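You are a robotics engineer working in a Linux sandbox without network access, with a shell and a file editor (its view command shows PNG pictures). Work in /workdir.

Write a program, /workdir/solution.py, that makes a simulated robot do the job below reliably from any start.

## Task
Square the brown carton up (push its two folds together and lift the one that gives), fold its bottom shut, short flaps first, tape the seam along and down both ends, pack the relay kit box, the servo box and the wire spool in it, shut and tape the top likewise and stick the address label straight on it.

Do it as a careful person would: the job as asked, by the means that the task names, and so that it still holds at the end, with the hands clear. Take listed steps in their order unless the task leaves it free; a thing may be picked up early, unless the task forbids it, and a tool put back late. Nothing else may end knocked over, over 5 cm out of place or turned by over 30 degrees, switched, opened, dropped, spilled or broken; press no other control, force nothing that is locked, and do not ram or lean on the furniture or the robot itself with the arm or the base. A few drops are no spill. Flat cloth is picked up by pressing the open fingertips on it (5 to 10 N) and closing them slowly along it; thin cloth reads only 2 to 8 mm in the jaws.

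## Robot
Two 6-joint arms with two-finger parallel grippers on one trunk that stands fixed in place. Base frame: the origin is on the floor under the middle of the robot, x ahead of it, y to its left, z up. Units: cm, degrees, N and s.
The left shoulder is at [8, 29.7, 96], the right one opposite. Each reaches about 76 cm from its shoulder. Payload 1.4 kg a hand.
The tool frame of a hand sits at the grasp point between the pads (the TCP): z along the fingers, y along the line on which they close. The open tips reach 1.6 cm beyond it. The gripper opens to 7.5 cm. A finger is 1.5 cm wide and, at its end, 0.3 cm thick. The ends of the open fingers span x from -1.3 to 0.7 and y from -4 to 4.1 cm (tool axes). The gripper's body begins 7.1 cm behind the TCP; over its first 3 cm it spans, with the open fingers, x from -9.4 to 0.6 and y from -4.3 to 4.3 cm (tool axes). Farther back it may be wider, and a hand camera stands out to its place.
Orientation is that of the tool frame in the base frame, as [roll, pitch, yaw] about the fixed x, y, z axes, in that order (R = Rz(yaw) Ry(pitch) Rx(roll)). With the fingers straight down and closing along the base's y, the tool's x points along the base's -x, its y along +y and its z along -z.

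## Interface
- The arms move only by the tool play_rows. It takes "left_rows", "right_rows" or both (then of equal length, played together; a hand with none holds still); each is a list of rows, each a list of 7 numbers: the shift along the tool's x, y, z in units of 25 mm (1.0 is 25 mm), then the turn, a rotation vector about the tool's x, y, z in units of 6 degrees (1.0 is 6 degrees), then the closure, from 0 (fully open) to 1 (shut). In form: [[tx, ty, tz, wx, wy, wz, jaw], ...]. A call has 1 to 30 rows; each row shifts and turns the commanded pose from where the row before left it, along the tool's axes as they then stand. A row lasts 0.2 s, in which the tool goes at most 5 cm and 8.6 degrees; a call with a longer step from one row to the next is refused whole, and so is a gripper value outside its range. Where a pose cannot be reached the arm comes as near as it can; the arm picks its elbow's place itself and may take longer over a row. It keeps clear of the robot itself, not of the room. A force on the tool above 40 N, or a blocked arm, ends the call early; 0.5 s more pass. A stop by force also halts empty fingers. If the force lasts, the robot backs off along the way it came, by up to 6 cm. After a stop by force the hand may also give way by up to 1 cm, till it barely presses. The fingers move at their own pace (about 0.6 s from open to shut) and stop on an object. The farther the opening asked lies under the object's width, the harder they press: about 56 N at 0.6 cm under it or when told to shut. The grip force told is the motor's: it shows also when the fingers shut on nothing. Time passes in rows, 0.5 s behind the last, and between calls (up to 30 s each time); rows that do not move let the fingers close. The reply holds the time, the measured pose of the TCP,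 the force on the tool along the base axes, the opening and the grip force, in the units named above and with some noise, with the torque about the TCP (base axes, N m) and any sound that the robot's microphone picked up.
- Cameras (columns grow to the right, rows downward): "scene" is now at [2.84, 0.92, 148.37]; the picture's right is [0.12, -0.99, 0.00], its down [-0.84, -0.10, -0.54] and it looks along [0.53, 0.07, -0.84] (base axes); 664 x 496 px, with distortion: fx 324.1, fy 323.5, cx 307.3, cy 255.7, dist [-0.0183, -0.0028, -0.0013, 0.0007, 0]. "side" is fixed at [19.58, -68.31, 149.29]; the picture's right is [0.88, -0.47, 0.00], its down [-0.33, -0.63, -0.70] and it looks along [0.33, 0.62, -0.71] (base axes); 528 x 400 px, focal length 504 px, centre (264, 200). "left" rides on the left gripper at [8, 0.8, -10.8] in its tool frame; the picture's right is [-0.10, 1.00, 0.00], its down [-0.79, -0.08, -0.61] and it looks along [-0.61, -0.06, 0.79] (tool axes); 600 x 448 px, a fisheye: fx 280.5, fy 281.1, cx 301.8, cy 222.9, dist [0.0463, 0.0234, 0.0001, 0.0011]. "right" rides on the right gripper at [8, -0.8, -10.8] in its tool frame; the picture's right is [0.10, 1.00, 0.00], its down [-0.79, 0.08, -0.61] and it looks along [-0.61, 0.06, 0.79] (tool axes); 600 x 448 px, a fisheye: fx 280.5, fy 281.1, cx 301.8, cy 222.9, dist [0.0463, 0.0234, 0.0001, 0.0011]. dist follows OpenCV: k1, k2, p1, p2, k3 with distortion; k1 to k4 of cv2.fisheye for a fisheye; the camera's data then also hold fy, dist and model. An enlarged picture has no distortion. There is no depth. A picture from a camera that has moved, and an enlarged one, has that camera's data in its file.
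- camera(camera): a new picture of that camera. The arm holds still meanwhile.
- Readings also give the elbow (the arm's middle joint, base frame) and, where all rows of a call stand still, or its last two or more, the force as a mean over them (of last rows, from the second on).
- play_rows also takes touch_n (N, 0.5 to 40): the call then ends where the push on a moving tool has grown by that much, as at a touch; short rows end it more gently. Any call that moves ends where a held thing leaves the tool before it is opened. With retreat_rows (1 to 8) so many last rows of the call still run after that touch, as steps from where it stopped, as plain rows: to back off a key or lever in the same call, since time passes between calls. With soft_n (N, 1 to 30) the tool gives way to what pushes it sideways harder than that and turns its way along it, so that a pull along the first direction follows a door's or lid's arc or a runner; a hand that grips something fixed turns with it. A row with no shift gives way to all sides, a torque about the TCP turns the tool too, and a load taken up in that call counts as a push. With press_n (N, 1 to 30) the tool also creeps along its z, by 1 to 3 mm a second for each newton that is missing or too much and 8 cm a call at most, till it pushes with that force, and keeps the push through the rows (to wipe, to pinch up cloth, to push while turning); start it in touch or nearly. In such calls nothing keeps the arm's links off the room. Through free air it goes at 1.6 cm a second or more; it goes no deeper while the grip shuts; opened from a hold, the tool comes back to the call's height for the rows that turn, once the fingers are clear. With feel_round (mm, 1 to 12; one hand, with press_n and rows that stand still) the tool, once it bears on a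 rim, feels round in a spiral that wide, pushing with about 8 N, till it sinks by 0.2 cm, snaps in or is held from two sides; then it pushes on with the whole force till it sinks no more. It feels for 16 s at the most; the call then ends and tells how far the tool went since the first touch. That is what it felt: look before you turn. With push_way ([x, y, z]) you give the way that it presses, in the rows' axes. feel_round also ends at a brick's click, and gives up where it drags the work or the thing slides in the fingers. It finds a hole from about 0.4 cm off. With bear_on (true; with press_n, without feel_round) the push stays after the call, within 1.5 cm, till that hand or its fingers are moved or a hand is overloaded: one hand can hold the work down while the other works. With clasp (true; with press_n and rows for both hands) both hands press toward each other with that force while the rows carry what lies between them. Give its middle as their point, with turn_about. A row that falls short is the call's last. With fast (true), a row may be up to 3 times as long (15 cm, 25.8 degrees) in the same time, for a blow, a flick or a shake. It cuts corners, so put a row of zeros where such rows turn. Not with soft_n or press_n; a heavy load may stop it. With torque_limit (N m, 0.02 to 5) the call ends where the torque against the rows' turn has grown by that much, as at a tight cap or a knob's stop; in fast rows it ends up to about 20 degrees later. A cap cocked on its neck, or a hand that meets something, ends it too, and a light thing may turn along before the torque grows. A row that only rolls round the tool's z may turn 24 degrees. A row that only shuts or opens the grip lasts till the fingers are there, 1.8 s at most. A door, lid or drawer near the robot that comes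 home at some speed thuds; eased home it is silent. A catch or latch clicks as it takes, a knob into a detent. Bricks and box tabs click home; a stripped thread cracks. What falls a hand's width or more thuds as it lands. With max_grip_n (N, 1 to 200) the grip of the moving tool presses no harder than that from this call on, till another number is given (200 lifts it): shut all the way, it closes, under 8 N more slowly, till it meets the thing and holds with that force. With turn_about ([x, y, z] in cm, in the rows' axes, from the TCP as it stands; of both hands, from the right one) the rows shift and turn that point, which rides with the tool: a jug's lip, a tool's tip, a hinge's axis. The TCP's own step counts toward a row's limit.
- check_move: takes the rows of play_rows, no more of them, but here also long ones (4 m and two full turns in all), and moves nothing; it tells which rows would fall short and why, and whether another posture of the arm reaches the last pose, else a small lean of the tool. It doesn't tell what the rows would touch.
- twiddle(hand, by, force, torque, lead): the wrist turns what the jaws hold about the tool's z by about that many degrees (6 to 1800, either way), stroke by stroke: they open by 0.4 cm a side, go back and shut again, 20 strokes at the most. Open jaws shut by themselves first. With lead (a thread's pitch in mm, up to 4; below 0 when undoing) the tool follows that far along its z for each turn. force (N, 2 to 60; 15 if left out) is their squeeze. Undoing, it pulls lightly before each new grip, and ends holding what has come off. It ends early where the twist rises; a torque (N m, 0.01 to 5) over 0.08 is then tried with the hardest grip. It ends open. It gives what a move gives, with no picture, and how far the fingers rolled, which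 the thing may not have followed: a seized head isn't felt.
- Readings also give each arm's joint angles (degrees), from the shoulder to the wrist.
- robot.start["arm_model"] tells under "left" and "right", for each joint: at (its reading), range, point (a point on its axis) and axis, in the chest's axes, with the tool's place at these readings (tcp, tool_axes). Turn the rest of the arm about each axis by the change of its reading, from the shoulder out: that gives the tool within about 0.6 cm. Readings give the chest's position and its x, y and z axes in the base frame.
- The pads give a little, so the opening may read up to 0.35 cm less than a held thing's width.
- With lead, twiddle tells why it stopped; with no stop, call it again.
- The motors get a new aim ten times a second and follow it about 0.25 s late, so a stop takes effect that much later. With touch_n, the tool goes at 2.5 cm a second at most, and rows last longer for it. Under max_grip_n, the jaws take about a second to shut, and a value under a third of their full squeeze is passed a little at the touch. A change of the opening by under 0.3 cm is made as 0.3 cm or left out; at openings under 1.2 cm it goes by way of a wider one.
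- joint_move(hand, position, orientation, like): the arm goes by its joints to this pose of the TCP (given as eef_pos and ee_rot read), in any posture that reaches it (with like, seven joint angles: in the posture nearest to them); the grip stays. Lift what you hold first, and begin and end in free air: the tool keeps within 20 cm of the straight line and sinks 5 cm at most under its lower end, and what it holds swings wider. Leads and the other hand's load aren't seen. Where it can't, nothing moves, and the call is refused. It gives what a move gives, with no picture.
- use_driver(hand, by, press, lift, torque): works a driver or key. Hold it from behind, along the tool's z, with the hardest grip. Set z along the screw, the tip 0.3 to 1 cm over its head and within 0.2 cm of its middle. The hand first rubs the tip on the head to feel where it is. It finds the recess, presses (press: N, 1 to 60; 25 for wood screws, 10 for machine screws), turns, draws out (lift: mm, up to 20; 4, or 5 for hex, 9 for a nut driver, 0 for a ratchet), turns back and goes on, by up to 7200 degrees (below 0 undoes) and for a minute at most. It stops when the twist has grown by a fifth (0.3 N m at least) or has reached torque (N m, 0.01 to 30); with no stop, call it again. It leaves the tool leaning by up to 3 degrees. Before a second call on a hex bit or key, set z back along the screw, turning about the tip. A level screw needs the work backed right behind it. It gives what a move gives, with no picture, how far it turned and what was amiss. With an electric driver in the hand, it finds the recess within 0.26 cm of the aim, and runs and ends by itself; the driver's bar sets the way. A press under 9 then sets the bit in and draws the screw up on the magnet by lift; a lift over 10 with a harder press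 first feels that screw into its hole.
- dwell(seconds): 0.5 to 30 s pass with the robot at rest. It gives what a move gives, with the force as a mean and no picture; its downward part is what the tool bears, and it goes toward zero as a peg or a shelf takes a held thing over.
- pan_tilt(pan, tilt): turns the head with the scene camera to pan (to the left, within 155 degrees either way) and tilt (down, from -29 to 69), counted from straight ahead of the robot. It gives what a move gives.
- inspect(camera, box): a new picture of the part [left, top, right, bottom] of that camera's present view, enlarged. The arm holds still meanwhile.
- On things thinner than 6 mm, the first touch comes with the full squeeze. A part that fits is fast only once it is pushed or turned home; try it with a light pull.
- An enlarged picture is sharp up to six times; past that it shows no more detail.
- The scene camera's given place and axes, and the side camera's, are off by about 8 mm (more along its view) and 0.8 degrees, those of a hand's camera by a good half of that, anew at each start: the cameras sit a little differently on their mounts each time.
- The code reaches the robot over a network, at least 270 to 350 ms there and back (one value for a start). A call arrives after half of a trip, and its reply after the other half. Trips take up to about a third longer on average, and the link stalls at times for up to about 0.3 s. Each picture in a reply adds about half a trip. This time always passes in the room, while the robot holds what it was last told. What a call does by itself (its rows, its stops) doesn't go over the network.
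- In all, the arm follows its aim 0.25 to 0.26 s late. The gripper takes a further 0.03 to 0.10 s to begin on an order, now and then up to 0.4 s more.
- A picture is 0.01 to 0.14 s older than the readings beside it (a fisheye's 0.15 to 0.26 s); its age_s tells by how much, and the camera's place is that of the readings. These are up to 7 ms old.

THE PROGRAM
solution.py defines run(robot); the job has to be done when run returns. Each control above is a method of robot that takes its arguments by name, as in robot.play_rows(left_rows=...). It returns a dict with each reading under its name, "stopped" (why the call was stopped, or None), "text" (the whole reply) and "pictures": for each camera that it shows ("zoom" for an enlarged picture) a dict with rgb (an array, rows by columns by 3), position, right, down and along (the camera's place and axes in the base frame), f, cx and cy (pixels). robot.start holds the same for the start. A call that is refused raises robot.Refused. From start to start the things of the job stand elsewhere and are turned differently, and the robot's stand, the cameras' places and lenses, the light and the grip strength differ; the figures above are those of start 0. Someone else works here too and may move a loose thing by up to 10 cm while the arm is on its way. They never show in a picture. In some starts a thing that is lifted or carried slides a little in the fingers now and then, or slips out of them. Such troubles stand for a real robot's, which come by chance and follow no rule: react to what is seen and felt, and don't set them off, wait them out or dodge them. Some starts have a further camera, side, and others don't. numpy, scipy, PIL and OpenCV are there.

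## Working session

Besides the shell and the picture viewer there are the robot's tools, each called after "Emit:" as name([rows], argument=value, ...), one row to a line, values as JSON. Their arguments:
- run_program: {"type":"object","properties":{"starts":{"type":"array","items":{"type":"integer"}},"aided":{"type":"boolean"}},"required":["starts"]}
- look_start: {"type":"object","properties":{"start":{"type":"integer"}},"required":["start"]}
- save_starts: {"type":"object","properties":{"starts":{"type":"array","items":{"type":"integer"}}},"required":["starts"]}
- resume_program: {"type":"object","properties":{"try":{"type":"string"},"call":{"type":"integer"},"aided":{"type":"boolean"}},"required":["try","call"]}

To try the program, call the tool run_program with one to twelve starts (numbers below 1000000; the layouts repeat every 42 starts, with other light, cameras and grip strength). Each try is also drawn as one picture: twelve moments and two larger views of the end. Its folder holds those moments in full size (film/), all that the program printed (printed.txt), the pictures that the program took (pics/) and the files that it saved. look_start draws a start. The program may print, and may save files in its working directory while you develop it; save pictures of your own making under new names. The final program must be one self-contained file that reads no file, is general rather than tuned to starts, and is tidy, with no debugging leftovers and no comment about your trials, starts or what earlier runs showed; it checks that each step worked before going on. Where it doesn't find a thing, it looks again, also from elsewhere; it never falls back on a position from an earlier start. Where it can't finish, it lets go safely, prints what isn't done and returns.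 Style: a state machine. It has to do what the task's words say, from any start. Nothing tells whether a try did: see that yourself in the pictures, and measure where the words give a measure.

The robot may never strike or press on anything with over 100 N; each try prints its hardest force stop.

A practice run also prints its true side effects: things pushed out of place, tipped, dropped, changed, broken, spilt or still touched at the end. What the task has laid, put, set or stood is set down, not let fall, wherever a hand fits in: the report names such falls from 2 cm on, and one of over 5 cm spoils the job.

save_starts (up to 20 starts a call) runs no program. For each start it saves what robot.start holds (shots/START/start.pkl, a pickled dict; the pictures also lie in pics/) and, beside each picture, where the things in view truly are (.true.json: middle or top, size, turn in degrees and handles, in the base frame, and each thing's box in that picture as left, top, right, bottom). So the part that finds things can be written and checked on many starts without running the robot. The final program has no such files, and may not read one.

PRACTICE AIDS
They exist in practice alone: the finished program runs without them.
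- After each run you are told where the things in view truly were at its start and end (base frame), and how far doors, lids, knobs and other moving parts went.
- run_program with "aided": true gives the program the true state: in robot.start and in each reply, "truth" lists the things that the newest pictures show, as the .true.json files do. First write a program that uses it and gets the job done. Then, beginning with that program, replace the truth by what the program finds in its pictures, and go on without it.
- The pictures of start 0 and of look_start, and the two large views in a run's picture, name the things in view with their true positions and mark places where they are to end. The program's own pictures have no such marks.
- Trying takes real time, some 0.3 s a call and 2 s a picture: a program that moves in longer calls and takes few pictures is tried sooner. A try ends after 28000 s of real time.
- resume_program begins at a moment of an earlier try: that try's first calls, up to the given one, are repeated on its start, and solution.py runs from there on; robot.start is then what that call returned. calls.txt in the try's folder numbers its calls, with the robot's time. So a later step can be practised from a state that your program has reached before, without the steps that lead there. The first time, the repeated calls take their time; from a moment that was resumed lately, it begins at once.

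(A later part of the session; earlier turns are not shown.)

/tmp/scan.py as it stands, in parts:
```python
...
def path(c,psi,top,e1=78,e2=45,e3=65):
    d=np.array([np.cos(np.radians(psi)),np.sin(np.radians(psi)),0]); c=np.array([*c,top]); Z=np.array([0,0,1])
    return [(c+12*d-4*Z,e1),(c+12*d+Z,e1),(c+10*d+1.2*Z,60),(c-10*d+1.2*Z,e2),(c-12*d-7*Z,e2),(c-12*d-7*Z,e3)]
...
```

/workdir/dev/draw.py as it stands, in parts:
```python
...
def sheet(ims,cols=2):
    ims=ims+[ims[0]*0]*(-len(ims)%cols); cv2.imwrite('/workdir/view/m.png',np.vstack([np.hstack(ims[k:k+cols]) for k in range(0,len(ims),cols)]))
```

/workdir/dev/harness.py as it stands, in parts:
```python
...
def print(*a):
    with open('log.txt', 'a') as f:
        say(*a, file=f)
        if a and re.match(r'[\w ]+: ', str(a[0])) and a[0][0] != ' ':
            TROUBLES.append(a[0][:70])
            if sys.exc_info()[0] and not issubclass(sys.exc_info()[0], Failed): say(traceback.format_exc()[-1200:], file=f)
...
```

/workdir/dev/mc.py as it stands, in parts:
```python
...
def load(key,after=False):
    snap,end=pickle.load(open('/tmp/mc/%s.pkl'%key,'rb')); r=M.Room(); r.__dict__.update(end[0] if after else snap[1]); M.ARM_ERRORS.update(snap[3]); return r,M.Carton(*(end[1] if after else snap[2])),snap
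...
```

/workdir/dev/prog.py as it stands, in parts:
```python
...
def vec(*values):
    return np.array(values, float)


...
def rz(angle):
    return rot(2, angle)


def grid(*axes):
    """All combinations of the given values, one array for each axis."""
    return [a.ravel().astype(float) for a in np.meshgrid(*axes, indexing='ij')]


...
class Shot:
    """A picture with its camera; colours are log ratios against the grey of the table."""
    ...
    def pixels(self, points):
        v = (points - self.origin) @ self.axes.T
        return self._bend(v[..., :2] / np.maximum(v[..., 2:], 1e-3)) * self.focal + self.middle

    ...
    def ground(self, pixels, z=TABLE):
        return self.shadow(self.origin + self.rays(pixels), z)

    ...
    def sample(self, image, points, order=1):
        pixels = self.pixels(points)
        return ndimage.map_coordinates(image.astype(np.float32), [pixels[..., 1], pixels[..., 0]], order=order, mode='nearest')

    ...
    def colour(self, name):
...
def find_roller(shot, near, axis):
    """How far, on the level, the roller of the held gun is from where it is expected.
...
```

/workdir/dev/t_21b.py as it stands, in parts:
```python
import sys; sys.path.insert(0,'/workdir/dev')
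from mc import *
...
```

```bash
cd /workdir && for s in 21 23 25 34 36 38 39 41 0 1 2 3; do echo "== $s"; awk '/go 3.0/{c++} c==1' runs/073_start$s/tape.txt | head -7 | cut -c1-90 | sed 's/\[ */[/g; s/  */ /g' ; done | cut -c1-100; cat src/c_motion.py
```

```text
== 21
@355 go 3.0 0.5 e78 [0. -8.] sd0.7 m[3.3 0.2 0.5] rip
@359 go 1.0 0.5 e67 [0. -8.] sd0.7 m[0.9 0.2 0.2] rip
@360 go -1.0 0.2 e57 [0. -8.] sd0.8 m[-0.8 0.1 -0. ] rip
@361 go -3.0 -0.0 e47 [0. -8.] sd0.9 m[-2.5 -0.1 -0.2] rip
@362 go -5.0 -0.2 e37 [0. -8.] sd1.0 m[-4.6 0.1 -0.3] rip
@363 go -7.0 -0.3 e27 [0. -8.] sd0.8 m[-6.9 0.6 -0.5] rip, rip
@364 go -8.0 -0.5 e27 [0. -8.] sd0.7 m[-7.8 0.7 -0.5]
== 23
@231 go 3.0 1.1 e78 [0. -8.] sd-1.8 m[3.3 -1.9 0.9] rip
@235 go 1.0 0.9 e67 [0. -8.] sd-1.8 m[1. -2.2 0.6] rip
@236 go -1.0 0.6 e57 [0. -8.] sd-1.6 m[-0.7 -2.3 0.3] rip
@237 go -3.0 0.3 e47 [0. -8.] sd-1.5 m[-2.5 -2.3 0.1] rip
@238 go -5.0 0.1 e37 [0. -8.] sd-1.4 m[-4.6 -2.1 -0.1] rip
@239 go -7.0 -0.1 e27 [0. -8.] sd-1.4 m[-6.9 -1.8 -0.3] rip, rip
@240 go -8.0 -0.3 e27 [0. -8.] sd-1.5 m[-7.9 -1.7 -0.3]
== 25
@237 go 3.0 0.4 e78 [0. -8.] sd-0.5 m[3.6 -0.2 0.3] rip
@241 go 1.0 0.3 e67 [0. -8.] sd-0.4 m[1.4 -0.4 0.1] rip
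@242 go -1.0 0.1 e57 [0. -8.] sd-0.2 m[-0.5 -0.8 -0.1] rip
@243 go -3.0 -0.1 e47 [0. -8.] sd-0.0 m[-2.1 -0.9 -0.2] rip
@244 go -5.0 -0.2 e37 [0. -8.] sd0.2 m[-4. -0.8 -0.4] rip
@245 go -7.0 -0.4 e27 [0. -8.] sd0.2 m[-6.3 -0.4 -0.5] rip, rip
@246 go -8.0 -0.5 e27 [0. -8.] sd0.1 m[-7.3 -0.1 -0.4]
== 34
@260 go 3.0 0.0 e78 [0. -8.] sd0.1 m[3.5 0.2 -0.1] rip
@264 go 1.0 -0.1 e67 [0. -8.] sd0.2 m[1.2 -0.2 -0.2] rip
@265 go -1.0 -0.2 e57 [0. -8.] sd0.2 m[-0.6 -0.3 -0.4] rip
@266 go -3.0 -0.4 e47 [0. -8.] sd0.4 m[-2.4 -0.6 -0.5] rip
@267 go -5.0 -0.5 e37 [0. -8.] sd0.6 m[-4.3 -0.6 -0.5] rip, rip
@268 go -7.0 -0.5 e27 [0. -8.] sd0.7 m[-6.5 -0.3 -0.5] rip
@269 go -8.0 -0.5 e27 [0. -8.] sd0.6 m[-7.5 0.1 -0.5] rip
== 36
@316 go 3.0 0.3 e78 [0. -8.] sd-0.3 m[3.5 -0.1 0.2] rip
@320 go 1.0 0.2 e67 [0. -8.] sd-0.2 m[1.3 -0.5 -0. ] rip
@321 go -1.0 -0.0 e57 [0. -8.] sd-0.1 m[-0.6 -0.7 -0.2] rip
@322 go -3.0 -0.2 e47 [0. -8.] sd0.1 m[-2.3 -0.8 -0.4] rip
@323 go -5.0 -0.4 e37 [0. -8.] sd0.2 m[-4.1 -0.7 -0.4] rip, rip
@324 go -7.0 -0.4 e27 [0. -8.] sd0.3 m[-6.2 -0.4 -0.4] rip
@325 go -8.0 -0.4 e27 [0. -8.] sd0.3 m[-7.3 -0.2 -0.4]
== 38
@234 go 3.0 -0.0 e78 [0. -8.] sd0.2 m[3.3 0. -0.1] rip
@238 go 1.0 -0.1 e67 [0. -8.] sd0.3 m[1.1 -0.1 -0.3] rip
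@239 go -1.0 -0.3 e57 [0. -8.] sd0.3 m[-0.7 -0.3 -0.5] rip
@240 go -3.0 -0.5 e47 [0. -8.] sd0.5 m[-2.3 -0.5 -0.6] rip
@241 go -5.0 -0.6 e37 [0. -8.] sd0.6 m[-4.4 -0.3 -0.7] rip, rip
@242 go -7.0 -0.7 e27 [0. -8.] sd0.5 m[-6.6 0.1 -0.7] rip
@243 go -8.0 -0.7 e27 [0. -8.] sd0.5 m[-7.7 0.2 -0.7] rip
== 39
@286 go 3.0 1.0 e78 [0. -8.] sd0.2 m[3.3 -0.3 0.9] rip
@290 go 1.0 0.9 e67 [0. -8.] sd0.3 m[1.4 -0.4 0.7] rip
@291 go -1.0 0.7 e57 [0. -8.] sd0.5 m[-0.6 -0.7 0.5] rip
@292 go -3.0 0.5 e47 [0. -8.] sd0.7 m[-2.2 -0.7 0.2] rip
@293 go -5.0 0.2 e37 [0. -8.] sd0.8 m[-4.3 -0.3 0.1] rip
@294 go -7.0 0.1 e27 [0. -8.] sd0.7 m[-6.6 0.1 -0.1] rip, rip
@295 go -8.0 -0.1 e27 [0. -8.] sd0.5 m[-7.6 0.3 -0.1]
== 41
@233 go 3.0 0.2 e78 [0. -8.] sd0.1 m[3.3 0.1 0.2] rip
@237 go 1.0 0.2 e67 [0. -8.] sd0.2 m[1.1 -0.2 -0. ] rip
@238 go -1.0 -0.0 e57 [0. -8.] sd0.3 m[-0.7 -0.4 -0.2] rip
@239 go -3.0 -0.2 e47 [0. -8.] sd0.5 m[-2.3 -0.5 -0.4] rip
@240 go -5.0 -0.4 e37 [0. -8.] sd0.6 m[-4.2 -0.5 -0.5] rip, rip
@241 go -7.0 -0.5 e27 [0. -8.] sd0.6 m[-6.5 -0.1 -0.6] rip
@242 go -8.0 -0.6 e27 [0. -8.] sd0.6 m[-7.5 0.2 -0.6] rip
== 0
@218 go 3.0 -0.1 e78 [0. -8.] sd-0.4 m[3.4 -0.3 -0.2] rip
@222 go 1.0 -0.2 e67 [0. -8.] sd-0.4 m[1.4 -0.4 -0.3] rip
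@223 go -1.0 -0.3 e57 [0. -8.] sd-0.3 m[-0.5 -0.7 -0.4] rip
@224 go -3.0 -0.4 e47 [0. -8.] sd-0.2 m[-2.4 -1. -0.5] rip, rip
@225 go -5.0 -0.5 e37 [0. -8.] sd0.0 m[-4.3 -1.1 -0.5] rip
@226 go -7.0 -0.5 e27 [0. -8.] sd0.1 m[-6.2 -0.8 -0.5] rip
@227 go -8.0 -0.5 e27 [0. -8.] sd0.1 m[-7.3 -0.4 -0.4] rip
== 1
@266 go 3.0 1.0 e78 [0. -8.] sd-2.6 m[3.7 -2.5 1. ] rip
@270 go 1.0 1.0 e67 [0. -8.] sd-2.6 m[1.4 -2.5 0.8] rip
@271 go -1.0 0.8 e57 [0. -8.] sd-2.4 m[-0.5 -2.8 0.6] rip
@272 go -3.0 0.6 e47 [0. -8.] sd-2.1 m[-2. -3.2 0.5] rip
@273 go -5.0 0.5 e37 [0. -8.] sd-2.0 m[-4. -2.8 0.3] rip
@274 go -7.0 0.3 e27 [0. -8.] sd-2.0 m[-6.4 -2.4 0.2] rip, rip
@275 go -8.0 0.2 e27 [0. -8.] sd-2.0 m[-7.3 -2.3 0.2]
== 2
@230 go 3.0 0.3 e78 [0. -8.] sd-0.1 m[3.6 -0.1 0.2] rip
@234 go 1.0 0.2 e67 [0. -8.] sd-0.1 m[1.4 -0.3 -0.1] rip
@235 go -1.0 -0.1 e57 [0. -8.] sd0.0 m[-0.5 -0.4 -0.2] rip
@236 go -3.0 -0.2 e47 [0. -8.] sd0.2 m[-2.4 -0.8 -0.4] rip
@237 go -5.0 -0.4 e37 [0. -8.] sd0.4 m[-4.1 -0.7 -0.5] rip
@238 go -7.0 -0.5 e27 [0. -8.] sd0.5 m[-6.1 -0.5 -0.6] rip, rip
@239 go -8.0 -0.6 e27 [0. -8.] sd0.5 m[-7.2 -0.3 -0.6]
== 3
@238 go 3.0 0.3 e78 [0. -8.] sd-0.1 m[3.7 -0.2 0.3] rip
@242 go 1.0 0.3 e67 [0. -8.] sd-0.0 m[1.3 -0.4 0.1] rip
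@243 go -1.0 0.1 e57 [0. -8.] sd0.1 m[-0.4 -0.7 -0.1] rip
@244 go -3.0 -0.1 e47 [0. -8.] sd0.3 m[-2.1 -0.8 -0.2] rip
@245 go -5.0 -0.2 e37 [0. -8.] sd0.5 m[-4.3 -0.7 -0.3] rip, rip
@246 go -7.0 -0.3 e27 [0. -8.] sd0.5 m[-6.2 -0.2 -0.4] rip
@247 go -8.0 -0.4 e27 [0. -8.] sd0.4 m[-7.5 0.3 -0.4] rip
# ---------------------------------------------------------------- moving the arms

class Arms:
    """Keeps the commanded poses, plans ways round obstacles and plays them as rows.

    Its poses are true ones: the errors of the arms are added to readings and taken from commands."""

    def __init__(self, robot, obstacles):
        self.robot, self.obstacles, self.reply = robot, obstacles, robot.start
        ARM_ERRORS.update(dict.fromkeys(HANDS, np.zeros(9)))
        self.aim = {hand: self.pose(hand) for hand in HANDS}
        self.jaw = {hand: 0.0 for hand in HANDS}
        self.load = {hand: () for hand in HANDS}
        self.astray = set()                             # hands whose commanded pose is only roughly known
        self.random = np.random.default_rng(0)

    def reading(self, hand):
        R = Rotation.from_euler('xyz', self.reply[hand + '_ee_rot'], degrees=True).as_matrix()
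        return np.array(self.reply[hand + '_eef_pos']), R

    def pose(self, hand):
        return as_true(hand, self.reading(hand), ARM_ERRORS[hand])

    def set_errors(self, hand, errors):
        self.aim[hand] = as_true(hand, as_read(hand, self.aim[hand]), errors)
        ARM_ERRORS[hand] = errors

    def point(self, hand, local=TIP):
        p, R = self.pose(hand)
        return p + R @ local

    def opening(self, hand):
        return self.reply[hand + '_grip_width']

    def balls(self, hand):
        return arm_balls(hand, inverse(hand, *self.pose(hand))[0], self.opening(hand), self.load[hand])

    def play(self, paths, jaws=None, jaws_over=(0, 0), **options):
        """Plays lists of poses for one or both hands; the jaws change over the given share of them.

        Returns whether every row ran."""
        count = max(len(path) for path in paths.values())
        before, rows = dict(self.jaw), {}
        self.jaw.update(jaws or {})
        for hand, path in paths.items():
            path = list(zip(*nearest_pose(hand, inverse(hand, *map(np.array, zip(*path)))[0])))
            paths[hand] = path = [self.aim[hand]] + path + path[-1:] * (count - len(path))
            jaw = np.interp(np.arange(1, count + 1) / count, np.add(jaws_over, [-1e-6, 0]), [before[hand], self.jaw[hand]])
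            told = list(zip(*as_read(hand, tuple(map(np.array, zip(*path))))))
            rows[hand] = [[*map(float, a[1].T @ (b[0] - a[0]) / 2.5), *map(float, rotvec(a[1].T @ b[1]) / 6), float(j)]
                          for a, b, j in zip(told, told[1:], jaw)]
            self.aim[hand] = path[-1]
        for first in range(0, count, 30):
            try:
                self.reply = self.robot.play_rows(**{h + '_rows': r[first:first + 30] for h, r in rows.items()}, **options)
            except self.robot.Refused:
                self.reply = {**self.robot.dwell(seconds=0.5), 'stopped': 'refused'}
            if self.reply['stopped'] or 'out of reach' in self.reply['text']:
                halted = HANDS if self.reply['stopped'] else paths
                self.astray.update(halted)
                self.aim.update({hand: self._stop_on(hand, paths.get(hand), first) for hand in halted})
                return False
        return True

    def _stop_on(self, hand, path, first):
        """Where on its path the commanded pose of a hand stands after a call that ended early."""
        short = re.search(r'(\w+) hand out of reach.*?row (\d+).*?short by ([\d.]+) cm', self.reply['text'])
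        if short and not self.reply['stopped']:
            a, b = path[first + int(short[2]) - 1:][:2]
            lag = float(short[3]) / max(np.linalg.norm(b[0] - a[0]), 0.1) if short[1] == hand else 0
            return [a, *between(a, b, 10)][round(10 * max(1 - lag, 0))]
        return self.pose(hand)

    def follow(self, stations, step=2.5, jaws=None, **options):
        """Goes in straight lines through stations, each a dict of poses for the hands that move."""
        last, paths = dict(self.aim), {hand: [] for hand in stations[0]}
        for station in stations:
            count = max(steps_between(last[hand], station[hand], step, 3 * min(step, 2.5)) for hand in paths)
            for hand in paths:
                paths[hand] += between(last[hand], station[hand], count)
            last = station
        return self.play(paths, jaws, **options)

    def line(self, hand, *poses, jaw=None, **options):
        return self.follow([{hand: pose} for pose in poses], jaws=None if jaw is None else {hand: jaw}, **options)

    def shift(self, hand, by, **options):
        return self.line(hand, (self.aim[hand][0] + by, self.aim[hand][1]), **options)

    def grip(self, hands, jaw, **options):
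        """Opens or shuts the jaws of hands at rest; returns the narrowest opening."""
        for _ in range(2):
            if self.play({hand: [self.aim[hand]] * 4 for hand in hands}, dict.fromkeys(hands, jaw), **options):
                break
        return min(self.opening(hand) for hand in hands)

    def wait(self, seconds):
        self.reply = self.robot.dwell(seconds=seconds)

    def resettle(self, hand):
        """Makes the commanded pose of a hand in free air known again."""
        if hand in self.astray:
            (p, R), q = as_read(hand, self.aim[hand]), inverse(hand, *self.aim[hand])[0] - ARM_ERRORS[hand][:6]
            self.reply = self.robot.joint_move(hand=hand, position=p.tolist(), like=np.insert(q, 2, 0).tolist(),
                                               orientation=Rotation.from_matrix(R).as_euler('xyz', degrees=True).tolist())
            self.astray.discard(hand)

    def travel(self, goals, jaw=None, room=2.0):
        """Takes hands to poses by ways that keep clear of everything: together where they can, else one after the other."""
        for _ in range(3):
            paths = {hand: self._path(hand, goal, jaw, room) for hand, goal in goals.items()}
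            count = max(len(path) for path in paths.values())
            if len(paths) == 2:
                balls = [arm_balls(hand, np.array([inverse(hand, *pose)[0] for pose in path + path[-1:] * (count - len(path))]),
                                   7.5, self.load[hand])[:, ::2] for hand, path in paths.items()]
                if ball_gap(*balls).min() < 4:
                    for hand, goal in goals.items():
                        self.travel({hand: goal}, jaw, room)
                    return
            late = 1 - 2 / max(count, 2)
            if self.play(paths, None if jaw is None else dict.fromkeys(goals, jaw), (late, late)):
                return
            room += 1
        raise Failed('an arm is blocked')

    def _path(self, hand, goal, jaw, room):
        opening = self.opening(hand) if jaw is None else max(self.opening(hand), 7.5 * (1 - jaw))
        end, spare = inverse(hand, *goal)
        if spare < 0:
            raise Failed('a pose is out of reach')
        way, path = self._find_way(hand, inverse(hand, *self.aim[hand])[0], end, opening, room), []
        for a, b in zip(way, way[1:]):
            count = max(1, int(np.abs(np.radians(b - a) * LEVERS).max() / 6))
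            while True:
                poses = list(zip(*forward(hand, np.linspace(a, b, count + 1))[2:]))
                if all(steps_between(u, v, 4.2, 7.7) == 1 for u, v in zip(poses, poses[1:])):
                    break
                count += 1 + count // 6
            path += poses[1:] + poses[-1:]
        return path

    def _find_way(self, hand, start, end, opening, room):
        boxes, other = self.obstacles(), self.balls(OTHER[hand])[TIP_BALLS::2] + vec(0, 0, 0, 1)

        def gaps(q):
            balls = arm_balls(hand, q, opening, self.load[hand])
            own = [body_gap(hand, q, opening), ball_gap(balls, other), outreach(hand, q) - 6]
            return np.stack([gap(balls, [box]) for box in boxes + [PLATE]] + own, -1)

        def sweep(a, b):
            return np.linalg.norm(np.radians(b - a) * LEVERS, axis=-1)

        ends = [(q, gaps(q) - 0.3) for q in (start, end)]

        def free(a, b):
            q = np.linspace(a, b, 2 + int(sweep(a, b) / 1.5))
            need = np.minimum(room, np.minimum(*[g + 0.1 * sweep(e, q)[:, None] for e, g in ends]))
            return bool((gaps(q) >= need).all())

        if free(start, end):
            return [start, end]
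        trees = [[(start, None)], [(end, None)]]
        for attempt in range(1500):
            tree, opposite = trees[attempt % 2], trees[1 - attempt % 2]
            root = tree[self.random.integers(len(tree))][0]
            target = root + self.random.normal(size=6) * vec(1, 1, 1, 1.5, 1.5, 2) * self.random.uniform(3, 25)
            if attempt < 8:
                p, R = forward(hand, tree[0][0])[2:]
                target = inverse(hand, p + (4 + 2 * attempt) * (Z if attempt % 4 < 2 else -R[:, 2]), R)[0]
            target = np.clip(target, *joint_ends(hand, 6))
            target[2], target[4] = max(target[2], 30), np.clip(target[4], 15, 165)
            near = min(tree, key=lambda node: sweep(node[0], target))
            if not free(near[0], target):
                continue
            tree.append((target, near))
            meet = min(opposite, key=lambda node: sweep(node[0], target))
            if free(target, meet[0]):
                way = self._branch(tree[-1])[::-1] + self._branch(meet)
                way = way[::-1] if attempt % 2 else way
                short = [0]
                while short[-1] < len(way) - 1:
                    here = short[-1]
                    short.append(next(k for k in range(len(way) - 1, here, -1) if k == here + 1 or free(way[here], way[k])))
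                return [way[k] for k in short]
        raise Failed('no free way for the %s arm' % hand)

    @staticmethod
    def _branch(node):
        way = []
        while node:
            way.append(node[0])
            node = node[1]
        return way
```

```bash
cd /workdir && cat runs/075_start110/pics/327_zoom.json; echo; cat src/i_eyes.py; grep -n "def find_roller" -A22 src/e_things.py; cat src/d_shot.py
```

```text
{"position": [3.57, -3.42, 150.19], "right": [-0.3861, -0.9225, 0.0], "down": [-0.65, 0.2721, -0.7095], "along": [0.6545, -0.2739, -0.7047], "f": 1309.2, "cx": 369.6, "cy": 82.0, "age_s": 0.113}
class Eyes:
    """Takes pictures with the head camera and the hand cameras."""

    def __init__(self, robot, arms):
        self.robot, self.arms = robot, arms
        self.mount, self.grey, self.view = np.zeros(6), None, None
        self.hand_mounts = dict.fromkeys(HANDS, np.zeros(6))

    def _shot(self, picture):
        balls = np.vstack([self.arms.balls(hand) for hand in HANDS])
        return Shot(picture, self.mount, self.grey, balls + vec(0, 0, 0, 0.8))

    def turn_head(self, pan, tilt):
        self.robot.pan_tilt(pan=float(pan), tilt=float(np.clip(tilt, 30, 68)))
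        self.view = self._shot(self.robot.camera(camera='scene')['pictures']['scene'])
        self.grey = self.view.grey
        return self.view

    def calibrate(self):
        """Looks round, finds how the camera sits on its mount and returns the pictures."""
        shots = [self.turn_head(pan, tilt) for pan, tilt in ((0, 57), (0, 36), (32, 62), (-32, 62))]
        self.mount = find_mount(shots, shots[0].free)
        return [shot.mounted(self.mount) for shot in shots]

    def close_up(self, point, radius):
        """An enlarged picture of what lies within the radius of a point."""
        way = unit(point - self.view.origin)
        if way @ self.view.axes[2] < cos(16):
            self.turn_head(heading(way), np.degrees(np.arcsin(-way[2])))
        middle, half = self.view.pixels(point), radius * self.view.scale(point) * vec(1.33, 1)
        box = np.clip([middle - half, middle + half], 0, (self.view.width, self.view.height))
        return self._shot(self.robot.inspect(camera='scene', box=[int(v) for v in box.ravel()])['pictures']['zoom'])

    def from_hand(self, hand):
        shot = Shot(self.robot.camera(camera=hand)['pictures'][hand], self.hand_mounts[hand])
        return shot.carried(self.arms.reading(hand), self.arms.pose(hand))


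91:def find_roller(shot, near, axis):
92-    """How far, on the level, the roller of the held gun is from where it is expected.
93-
94-    Tape covers its face, and the end that is toward the camera is dark."""
95-    face = unit(np.cross(axis, np.cross(shot.origin - near, axis)))
96-    below = unit((axis @ Z) * axis + (face @ Z) * face - Z)
97-    along, angle = (a[:, None] for a in grid(np.arange(-3.15, 3.2, 0.3), range(15, 61, 15)))
98-    points = np.vstack([along * axis + 1.2 * (cos(angle) * face + sin(angle) * below), along[::4] * axis + 1.6 * below])
99-    weights = np.r_[np.where(np.abs(along[:, 0]) < 2.4, 1, -2), np.full(len(along[::4]), -1)]
100-    end = 2.5 * np.sign((shot.origin - near) @ axis) * axis + np.array([0 * face, -0.6 * face, 0.6 * below, -0.6 * below])
101-    shifts = np.stack(grid(np.arange(-6, 6.1, 0.15), np.arange(-6, 6.1, 0.15), [0]), -1)
102-    scores = shot.sample(shot.colour('tape'), near + shifts[:, None] + points) @ weights / (weights > 0).sum()
103-    scores += 0.3 * shot.sample(shot.light < -1, near + shifts[:, None] + end).mean(-1) - 0.01 * np.linalg.norm(shifts, axis=1)
104-    return shifts[scores.argmax()] if scores.max() > 0.7 else None
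105-
106-
107-def find_flat(shot):
108-    """The flat carton, heading from the fold that stays down to the fold that lifts."""
109-    mask = shot.colour('card')
110-    radius = shot.scale(np.r_[shot.ground(vec(shot.width, shot.height) / 2), TABLE])
111-    shape = Carton(vec(0, 0, 0), 90, 2).points.reshape(-1, 3) - TABLE * Z
112-    fits = [shot.fit(blob, shape, range(0, 180, 10)) for blob in shot.blobs(opened(closed(opened(mask, 0.4 * radius), 0.7 * radius), radius), 600, 1300)]
113-    place = best_of(fits, 0.8)
# ---------------------------------------------------------------- pictures

TABLE = 74.0                                            # height of the table top
CUBE = np.stack(grid((-1, 1), (-1, 1), (-1, 1)), -1)
DIRECTIONS = np.stack([cos(np.arange(0, 360, 7.5)), sin(np.arange(0, 360, 7.5))])


def cuboid(half, centre=(0, 0, 0)):
    return CUBE * half + centre


def cylinder(radius, half, centre=(0, 0, 0)):
    a, z = grid(range(0, 360, 10), (-half, half))
    return np.stack([radius * cos(a), radius * sin(a), z], -1) + centre


def placed(points, place):
    """Points of a thing that stands on the table at (x, y, heading)."""
    return points @ rz(place[2]).T + vec(place[0], place[1], TABLE)


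def disc(radius):
    size = 2 * max(1, int(round(radius))) + 1
    return cv2.getStructuringElement(cv2.MORPH_ELLIPSE, (size, size))


class Shot:
    """A picture with its camera; colours are log ratios against the grey of the table."""

    def __init__(self, picture, mount=np.zeros(6), grey=None, arms=np.zeros((0, 4))):
        self.picture = picture
        self.height, self.width = picture['rgb'].shape[:2]
        self.mounted(mount)
        self.focal, self.middle = vec(picture['f'], picture.get('fy', picture['f'])), vec(picture['cx'], picture['cy'])
        self.free = ~self.covered(arms) & ~self.behind_plate()
        logs = np.log(cv2.GaussianBlur(picture['rgb'].astype(np.float32), (0, 0), 0.7) + 8)
        tones = np.stack([logs[..., 0] - logs[..., 1], logs[..., 2] - logs[..., 1], logs.mean(-1)], -1)
        if grey is None:
            some = tones[::4, ::4].reshape(-1, 3)
            some = some[(np.abs(some[:, 0] - 0.03) < 0.17) & (np.abs(some[:, 1] + 0.08) < 0.22)]
            grey = np.median(some[some[:, 2] >= np.median(some[:, 2])], 0)
        self.grey = grey
        self.red, self.blue, self.light = np.moveaxis(tones - grey, -1, 0)

    def mounted(self, mount):
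        """Corrects the camera's given place by a shift and a turn in its own axes."""
        axes = np.array([self.picture[k] for k in ('right', 'down', 'along')], float)
        self.origin, self.axes = self.picture['position'] + mount[:3] @ axes, turn(mount[3:]).T @ axes
        return self

    def carried(self, read, true):
        """Corrects the place of a hand's camera, given the hand's pose as it is read and as it truly is."""
        R = true[1] @ read[1].T
        self.origin, self.axes = true[0] + R @ (self.origin - read[0]), self.axes @ R.T
        return self

    def _bend(self, plane):
        model, k = self.picture.get('model'), self.picture.get('dist')
        r2 = (plane ** 2).sum(-1, keepdims=True)
        if model == 'fisheye':
            angle = np.arctan(np.sqrt(r2))
            return plane * angle * np.polyval([*k[::-1], 1], angle ** 2) / np.maximum(np.sqrt(r2), 1e-9)
        if model == 'radial':
            r2, p = np.minimum(r2, 4), vec(k[3], k[2])
            return plane * (np.polyval([k[4], k[1], k[0], 1], r2) + 2 * (plane @ p)[..., None]) + r2 * p
        return plane

    def pixels(self, points):
        v = (points - self.origin) @ self.axes.T
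        return self._bend(v[..., :2] / np.maximum(v[..., 2:], 1e-3)) * self.focal + self.middle

    def rays(self, pixels):
        plane = bent = (pixels - self.middle) / self.focal
        if self.picture.get('model') == 'fisheye':
            angle = radius = np.maximum(np.linalg.norm(bent, axis=-1, keepdims=True), 1e-9)
            for _ in range(12):
                angle = (angle + radius / np.polyval([*self.picture['dist'][::-1], 1], angle ** 2)) / 2
            plane = bent / radius * np.tan(np.minimum(angle, 1.5))
        else:
            for _ in range(5):
                plane = plane + bent - self._bend(plane)
        return unit(np.concatenate([plane, np.ones_like(plane[..., :1])], -1) @ self.axes)

    def shadow(self, points, z=TABLE):
        """Where the lines of sight through the points meet the level z."""
        way = points - self.origin
        return (self.origin + way * (z - self.origin[2]) / np.minimum(way[..., 2:], -1e-3))[..., :2]

    def ground(self, pixels, z=TABLE):
        return self.shadow(self.origin + self.rays(pixels), z)

    def scale(self, points):
        """Pixels to the centimetre."""
        return self.focal[0] / np.linalg.norm(points - self.origin, axis=-1)

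    def shows(self, points):
        pixels = self.pixels(points)
        return ((pixels > 1) & (pixels < (self.width - 2, self.height - 2))).all(-1)

    def sample(self, image, points, order=1):
        pixels = self.pixels(points)
        return ndimage.map_coordinates(image.astype(np.float32), [pixels[..., 1], pixels[..., 0]], order=order, mode='nearest')

    def inside(self, pixels):
        """The mask of the convex outline of some pixels."""
        hull = cv2.convexHull(np.clip(pixels, -3000, 3000).astype(np.int32))
        return cv2.fillConvexPoly(np.zeros((self.height, self.width), np.uint8), hull, 1) > 0

    def outline(self, boxes, margin=0.0):
        return np.any([self.inside(self.pixels(box.centre + (CUBE * (box.half + margin)) @ box.R.T)) for box in boxes], 0)

    def rim(self, points, count):
        """Points along the outline of a convex shape, and the directions out of it."""
        corners = points[cv2.convexHull(self.shadow(points).astype(np.float32), returnPoints=False)[:, 0]]
        way = np.r_[0, np.cumsum(np.linalg.norm(np.roll(corners, -1, 0) - corners, axis=1))]
        rim = np.stack([np.interp(np.linspace(0, way[-1], count + 1)[1:], way, np.r_[c, c[0]]) for c in corners.T], -1)
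        out = unit(np.cross(np.roll(rim, -1, 0) - np.roll(rim, 1, 0), rim - self.origin))
        return rim, out * np.sign(((rim - rim.mean(0)) * out).sum())

    def hides(self, box, point):
        return box.distance(point + np.linspace(0, 1, 60)[:, None] * (self.origin - point)).min() < 4

    def covered(self, balls):
        mask = np.zeros((self.height, self.width), np.uint8)
        balls = balls[(balls[:, :3] - self.origin) @ self.axes[2] > 8]
        for pixel, radius in zip(self.pixels(balls[:, :3]), 1.15 * balls[:, 3] * self.scale(balls[:, :3])):
            cv2.circle(mask, (int(pixel[0]), int(pixel[1])), int(radius), 1, -1)
        return mask > 0

    def behind_plate(self):
        v, u = np.mgrid[:self.height:4, :self.width:4]
        x, y = np.moveaxis(self.ground(np.stack([u, v], -1) + 1.5, PLATE.centre[2] + PLATE.half[2]), -1, 0)
        inside = np.minimum(PLATE.half[0] + 1.1 - x, PLATE.half[1] + 1 - np.abs(y)).astype(np.float32)
        return (cv2.resize(inside, None, fx=4, fy=4)[:self.height, :self.width] > 0) & (self.origin[0] < PLATE.half[0])

    def colour(self, name):
        r, b, light = self.red, self.blue, self.light
        if name == 'card':
            return (r > 0.07) & (r < 0.28) & (r - b > 0.25) & (b > -0.45) & (b < -0.8 * r) & (light < 0.1)
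        if name == 'tape':
            return (r > 0.26) & (b < -0.4) & (b > -1.0) & (r < 0.6)
        if name == 'red':
            return (r > 0.42) & (b > -0.3 * r - 0.1)
        if name == 'yellow':
            return (b < -0.5) & (r < 0.23)
        if name == 'blue':
            return b - r > 0.5
        if name == 'dark':
            return (light < -0.7) & (r - b < 0.2)
        return (np.abs(r) < 0.08) & (np.abs(b) < 0.12) & (light > -0.35)

    def blobs(self, mask, least, most, z=TABLE):
        """Outlines (in pixels) of the patches whose hulls cover so many square centimetres at the level z."""
        found = []
        for contour in cv2.findContours(mask.astype(np.uint8), cv2.RETR_EXTERNAL, cv2.CHAIN_APPROX_SIMPLE)[0]:
            if cv2.contourArea(contour) > 12:
                pixels = contour[:, 0].astype(float)
                ground = self.ground(pixels, z)
                size = cv2.contourArea(cv2.convexHull(ground.astype(np.float32)))
                if least < size < most and np.linalg.norm(ground.mean(0)) < 100:
                    found.append((size, pixels))
        return [pixels for _, pixels in sorted(found, key=lambda blob: -blob[0])]

    def misfit(self, outline, points):
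        """By how much the points stand out beyond an outline, in each direction."""
        grown = 0.5 / self.scale(points.mean(0))
        return (self.shadow(points) @ DIRECTIONS).max(0) - (self.ground(outline) @ DIRECTIONS).max(0) - grown

    def fit(self, outline, shape, headings):
        """The place (x, y, heading) at which a convex shape has this outline, and the misfit left.

        On sides where the outline ends at the robot, the shape may reach farther."""
        extents = self.ground(outline) @ DIRECTIONS
        seen = extents.max(0) + 0.5 / self.scale(np.r_[self.ground(outline).mean(0), TABLE])
        middle = self.ground((outline.min(0) + outline.max(0)) / 2, TABLE + shape[:, 2].mean())
        u, v = outline[extents.argmax(0)].astype(int).T
        cut = cv2.erode(self.free.astype(np.uint8), disc(2))[v, u] == 0
        most = np.where(cut & (cut.mean() < 0.45), 0, np.inf)

        def misfit(place):
            return np.minimum((self.shadow(placed(shape, place)) @ DIRECTIONS).max(0) - seen, most)

        starts = [np.r_[middle - (rz(a) @ shape.mean(0))[:2], a] for a in headings]
        best = optimize.least_squares(misfit, min(starts, key=lambda place: misfit(place).std()), loss='cauchy', f_scale=0.3)
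        return best.x, float(np.abs(best.fun).sum() / np.isinf(most).sum())
```

```bash
cd /workdir && cat > dev/t_seam.py <<'EOF'
import sys,glob,json,os; sys.path.insert(0,'/workdir/dev')
from prog import *
from PIL import Image
np.set_printoptions(precision=1,suppress=True,linewidth=170,legacy='1.25')
def pic(f):
    d=json.load(open(f[:-4]+'.json')); d['rgb']=np.array(Image.open(f).convert('RGB')); d['position']=np.array(d['position']); return d
def sights(run):
    fs=sorted(glob.glob(run+'/pics/*.png')); n=[int(os.path.basename(f)[:3]) for f in fs]; out=[]
    for k in range(3,len(fs)-1):
        if all('zoom' in f for f in fs[k-2:k+2]) and 13<=n[k]-n[k-1]<=26 and n[k+1]-n[k]>28 and n[k-1]-n[k-2]<=3: out.append((fs[k-2],fs[k-1],fs[k],fs[k+1]))
    return out
ims=[]
for run in sorted(glob.glob('/workdir/runs/07[45]_start*'),key=lambda r:int(r.split('start')[1])):
    grey=Shot(pic(run+'/pics/004_scene.png') if os.path.exists(run+'/pics/004_scene.png') else pic(sorted(glob.glob(run+'/pics/*scene.png'))[1])).grey
    S=sights(run)
    for j,(f1,f2,f,f3) in enumerate(S):
        shot=Shot(pic(f),grey=grey); top=91.9 if j==0 or '110' in run else 84.8
        near=np.r_[shot.ground(vec(shot.width,shot.height)/2,top+1.2),top+1.2]
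        def seam(near):
            h,y=grid(np.arange(-70,-20,1.),np.arange(-3,3,.05)); t=np.arange(-2,-7,-.25)
            def line(dy): return shot.sample(shot.light,near-1.2*Z+(np.stack([t+0*y[:,None],y[:,None]+dy+0*t,0*t+0*y[:,None]],-1)@np.swapaxes(rz(h),1,2)))
            sc=np.clip(np.minimum(line(.25),line(-.25))-line(0),0,.3).mean(1); k=sc.argmax(); return h[k],y[k],sc[k]
        h,y,sc=seam(near); off=find_roller(shot,near,-rz(h)@Y)
        if off is None: print(f,'no roller'); continue
        r=near+off; h,y,sc=seam(r)
        print(f[14:],'h %.0f roller-seam %.2f sc %.2f off %s'%(h,-y,sc,off@rz(h)))
        im=shot.picture['rgb'][...,::-1].copy()
        for p,c in ((r,(0,255,0)),(r-1.2*Z,(255,0,0)),(r-1.2*Z+rz(h)@vec(-2,y,0),(0,0,255)),(r-1.2*Z+rz(h)@vec(-7,y,0),(0,0,255))): cv2.circle(im,tuple(shot.pixels(p).astype(int).tolist()),3,c,-1)
        im=cv2.resize(im[150:380,200:450],(200,184)); cv2.putText(im,'%s %.1f'%(f.split('start')[1][:3],-y),(2,14),0,.5,(0,255,255),1); ims.append(im)
ims+=[ims[0]*0]*(-len(ims)%8); cv2.imwrite('/workdir/view/m.png',np.vstack([np.hstack(ims[k:k+8]) for k in range(0,len(ims),8)]))
EOF
python3 dev/t_seam.py
```

```text
074_start94/pics/520_zoom.png h -50 roller-seam 0.20 sc 0.30 off [1.8 0.5 0. ]
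074_start95/pics/237_zoom.png h -50 roller-seam 0.25 sc 0.30 off [1.4 0.  0. ]
074_start95/pics/530_zoom.png h -50 roller-seam 0.35 sc 0.30 off [1.6 0.2 0. ]
074_start96/pics/283_zoom.png h -52 roller-seam -0.35 sc 0.30 off [ 1.3 -0.1  0. ]
074_start96/pics/577_zoom.png h -49 roller-seam 0.30 sc 0.30 off [ 1.4 -0.2  0. ]
074_start97/pics/260_zoom.png h -44 roller-seam -0.30 sc 0.30 off [1.6 0.1 0. ]
074_start97/pics/572_zoom.png h -52 roller-seam 0.10 sc 0.30 off [1.6 0.1 0. ]
074_start98/pics/249_zoom.png h -47 roller-seam 0.45 sc 0.30 off [ 2.4 -0.2  0. ]
074_start99/pics/263_zoom.png h -50 roller-seam 0.30 sc 0.30 off [ 0.9 -0.1  0. ]
074_start99/pics/520_zoom.png h -49 roller-seam 0.05 sc 0.30 off [ 0.9 -0.6  0. ]
074_start99/pics/610_zoom.png h -22 roller-seam 1.75 sc 0.03 off [ 1.3 -1.2  0. ]
074_start100/pics/241_zoom.png h -49 roller-seam 0.15 sc 0.30 off [1.7 0.1 0. ]
074_start100/pics/521_zoom.png h -48 roller-seam 0.25 sc 0.30 off [1.7 0.1 0. ]
074_start101/pics/252_zoom.png h -48 roller-seam 0.50 sc 0.30 off [ 1.  -0.7  0. ]
074_start101/pics/540_zoom.png h -48 roller-seam 0.05 sc 0.30 off [ 1.8 -0.4  0. ]
074_start102/pics/260_zoom.png h -50 roller-seam 0.15 sc 0.30 off [ 1.4 -0.4  0. ]
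074_start102/pics/540_zoom.png h -49 roller-seam 0.05 sc 0.30 off [ 1.3 -0.3  0. ]
075_start106/pics/239_zoom.png h -52 roller-seam 0.05 sc 0.30 off [ 1.3 -0.1  0. ]
075_start106/pics/484_zoom.png h -49 roller-seam 0.05 sc 0.30 off [ 0.9 -0.4  0. ]
075_start107/pics/250_zoom.png h -49 roller-seam -0.05 sc 0.30 off [ 0.7 -0.6  0. ]
075_start107/pics/515_zoom.png h -51 roller-seam 0.15 sc 0.30 off [ 1.8 -0.3  0. ]
075_start108/pics/258_zoom.png h -49 roller-seam -0.10 sc 0.30 off [ 1.3 -0.1  0. ]
075_start108/pics/535_zoom.png h -50 roller-seam 0.45 sc 0.30 off [1.4 0.  0. ]
075_start109/pics/266_zoom.png h -51 roller-seam 0.45 sc 0.30 off [ 1.5 -0.1  0. ]
075_start109/pics/554_zoom.png h -48 roller-seam 0.55 sc 0.30 off [1.9 0.3 0. ]
075_start110/pics/327_zoom.png h -51 roller-seam -0.85 sc 0.30 off [1.6 0.1 0. ]
075_start110/pics/411_zoom.png h -38 roller-seam -0.90 sc 0.08 off [-0.8  1.5  0. ]
075_start110/pics/492_zoom.png h -45 roller-seam -0.05 sc 0.12 off [-1.2  1.4  0. ]
075_start110/pics/573_zoom.png h -49 roller-seam 1.00 sc 0.10 off [-0.9  1.5  0. ]
075_start112/pics/250_zoom.png h -51 roller-seam 0.15 sc 0.30 off [ 0.9 -0.3  0. ]
075_start113/pics/238_zoom.png h -52 roller-seam 0.40 sc 0.30 off [ 1.6 -0.3  0. ]
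075_start113/pics/497_zoom.png h -47 roller-seam 0.10 sc 0.30 off [1.3 0.  0. ]
075_start114/pics/524_zoom.png h -50 roller-seam 0.35 sc 0.30 off [ 0.9 -0.1  0. ]
075_start115/pics/287_zoom.png h -43 roller-seam 0.15 sc 0.30 off [1.5 0.2 0. ]
075_start115/pics/590_zoom.png h -41 roller-seam 0.60 sc 0.30 off [ 1.6 -0.   0. ]
075_start116/pics/246_zoom.png h -46 roller-seam -0.35 sc 0.30 off [1.6 3.  0. ]
075_start116/pics/548_zoom.png h -47 roller-seam 0.55 sc 0.30 off [0.8 0.5 0. ]
075_start117/pics/248_zoom.png h -49 roller-seam 0.05 sc 0.30 off [2.  0.5 0. ]
075_start117/pics/512_zoom.png h -47 roller-seam 0.25 sc 0.30 off [1.8 0.2 0. ]
```

View /workdir/view/m.png

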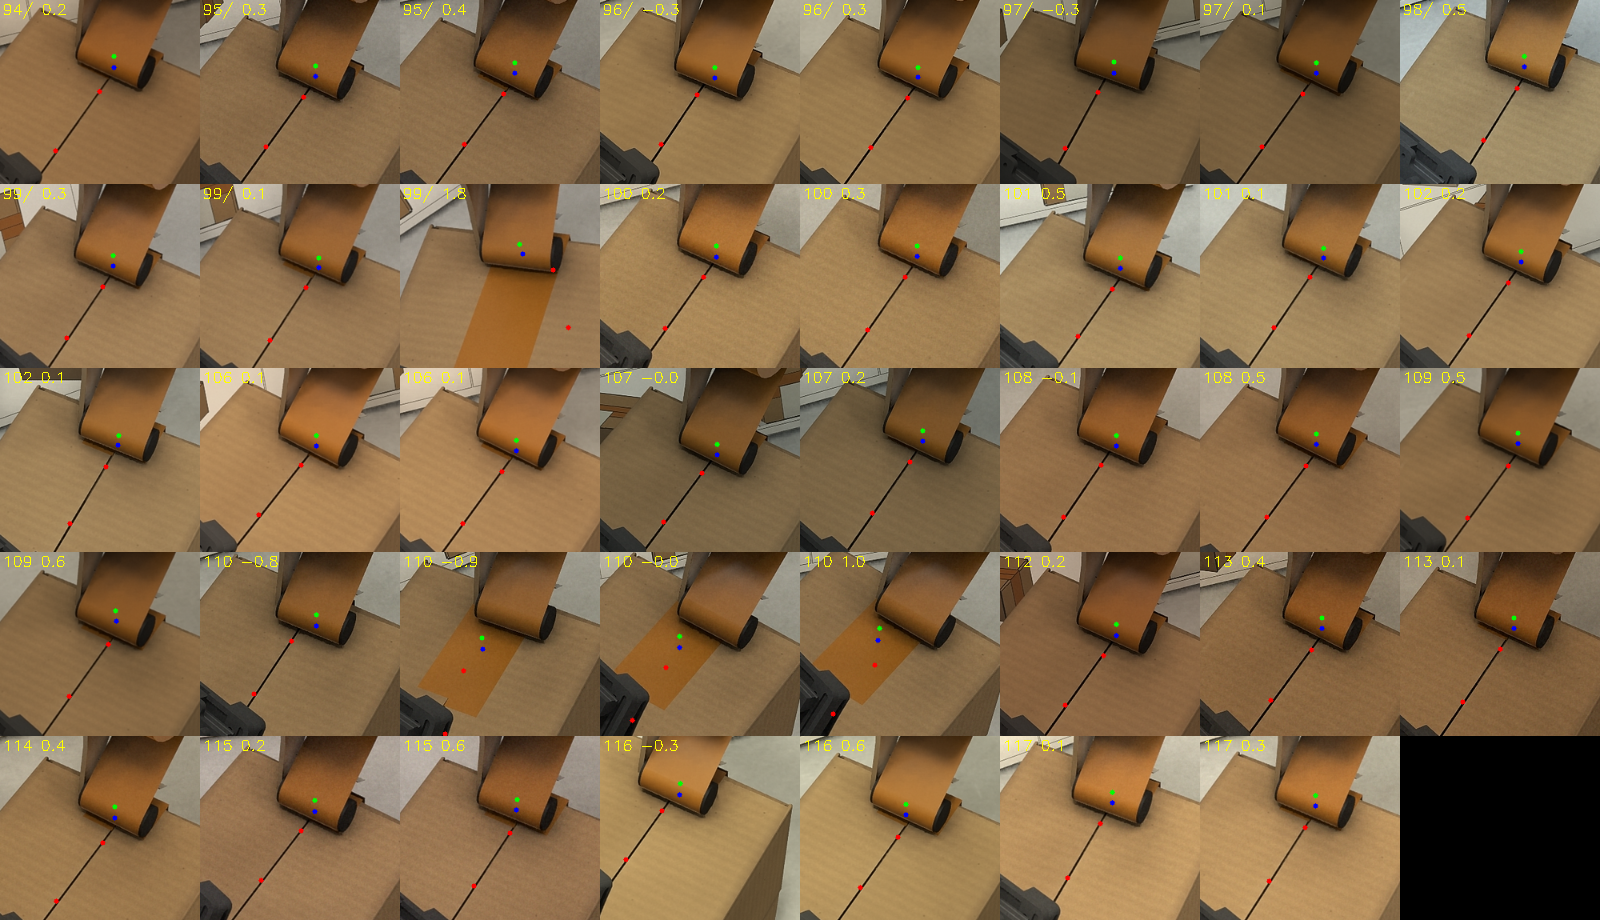

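```bash
cd /workdir && cat > dev/t_seam2.py <<'EOF'
exec(open('/workdir/dev/t_seam.py').read().split('ims=[]')[0])
ims=[]
for run in sorted(glob.glob('/workdir/runs/07[45]_start*'),key=lambda r:int(r.split('start')[1])):
    grey=Shot(pic(run+'/pics/004_scene.png')).grey
    for j,(f1,f2,f,f3) in enumerate(sights(run)):
        top=91.9 if j==0 or '110' in run else 84.8; res=[]
        for g,z in ((f1,top+5),(f,top+1.2)):
            shot=Shot(pic(g),grey=grey); near=np.r_[shot.ground(vec(shot.width,shot.height)/2,z),z]
            off=find_roller(shot,near,-rz(-49)@Y); res.append(None if off is None else (off@rz(-49))[:2])
            if '110' in run or '116' in run and j==0:
                im=shot.picture['rgb'][...,::-1].copy(); im[shot.colour('tape')]//=np.array([1,2,1],np.uint8); im[shot.light<-1]=(255,0,0)
                cv2.circle(im,tuple(shot.pixels(near+off).astype(int).tolist()),4,(0,255,0),-1); cv2.circle(im,tuple(shot.pixels(near).astype(int).tolist()),3,(255,255,255),-1); ims.append(im[100:400,170:490])
        print(f[14:26],*res)
ims+=[ims[0]*0]*(-len(ims)%5); cv2.imwrite('/workdir/view/m.png',np.vstack([np.hstack(ims[k:k+5]) for k in range(0,len(ims),5)]))
EOF
python3 dev/t_seam2.py | paste - - 
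```

```text
074_start94/ [1.4 0.2] [1.8 0.4]	074_start95/ [ 0.8 -0.3] [ 1.4 -0. ]
074_start95/ [ 0.7 -0.1] [1.7 0.3]	074_start96/ [ 1.  -0.3] [ 1.2 -0. ]
074_start96/ [ 0.9 -0.4] [ 1.4 -0.2]	074_start97/ [1.5 0.3] [1.8 0.2]
074_start97/ [ 1.1 -0.1] [1.6 0. ]	074_start98/ [ 1.8 -0.7] [ 2.4 -0.3]
074_start99/ [ 0.6 -0.5] [ 0.9 -0.2]	074_start99/ [ 0.8 -0.5] [ 0.9 -0.6]
074_start99/ [ 0.9 -1. ] [ 1.8 -0.7]	074_start100 [ 1.3 -0.1] [1.7 0.1]
074_start100 [ 1.2 -0.2] [1.7 0.1]	074_start101 [ 0.3 -1. ] [ 1.  -0.7]
074_start101 [ 1.4 -0.4] [ 1.8 -0.4]	074_start102 [ 1.  -0.7] [ 1.3 -0.5]
074_start102 [ 1.  -0.5] [ 1.3 -0.3]	075_start106 [ 1.4 -0.4] [ 1.3 -0.1]
075_start106 [ 1.1 -0.3] [ 0.9 -0.4]	075_start107 [ 0.3 -0.6] [ 0.7 -0.6]
075_start107 [ 1.1 -0.6] [ 1.6 -0.4]	075_start108 [ 1.  -0.3] [ 1.3 -0.1]
075_start108 [ 0.9 -0.2] [1.8 0.2]	075_start109 [ 0.8 -0.5] [ 1.3 -0.1]
075_start109 [ 0.8 -0.3] [1.6 0.2]	075_start110 [ 1.2 -0.2] [1.6 0. ]
075_start110 [1.5 0.1] [2.3 0.4]	075_start110 [ 1.4 -0. ] [2.  0.2]
075_start110 [1.5 0.1] [2.1 0.6]	075_start112 [ 0.6 -0.5] [ 1.2 -0.2]
075_start113 [ 0.9 -0.6] [ 1.6 -0.4]	075_start113 [ 1. -0.] [1.6 0.2]
075_start114 [ 0.9 -0.4] [ 0.9 -0.2]	075_start115 [0.8 0.3] [1.7 0.1]
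075_start115 [ 0.9 -0.4] [1.2 0.2]	075_start116 [1.4 3.2] [1.3 3.3]
075_start116 [0.9 0.2] [1.3 0.6]	075_start117 [1.6 0.4] [1.8 0.4]
075_start117 [ 1.  -0.3] [1.8 0.2]	
```

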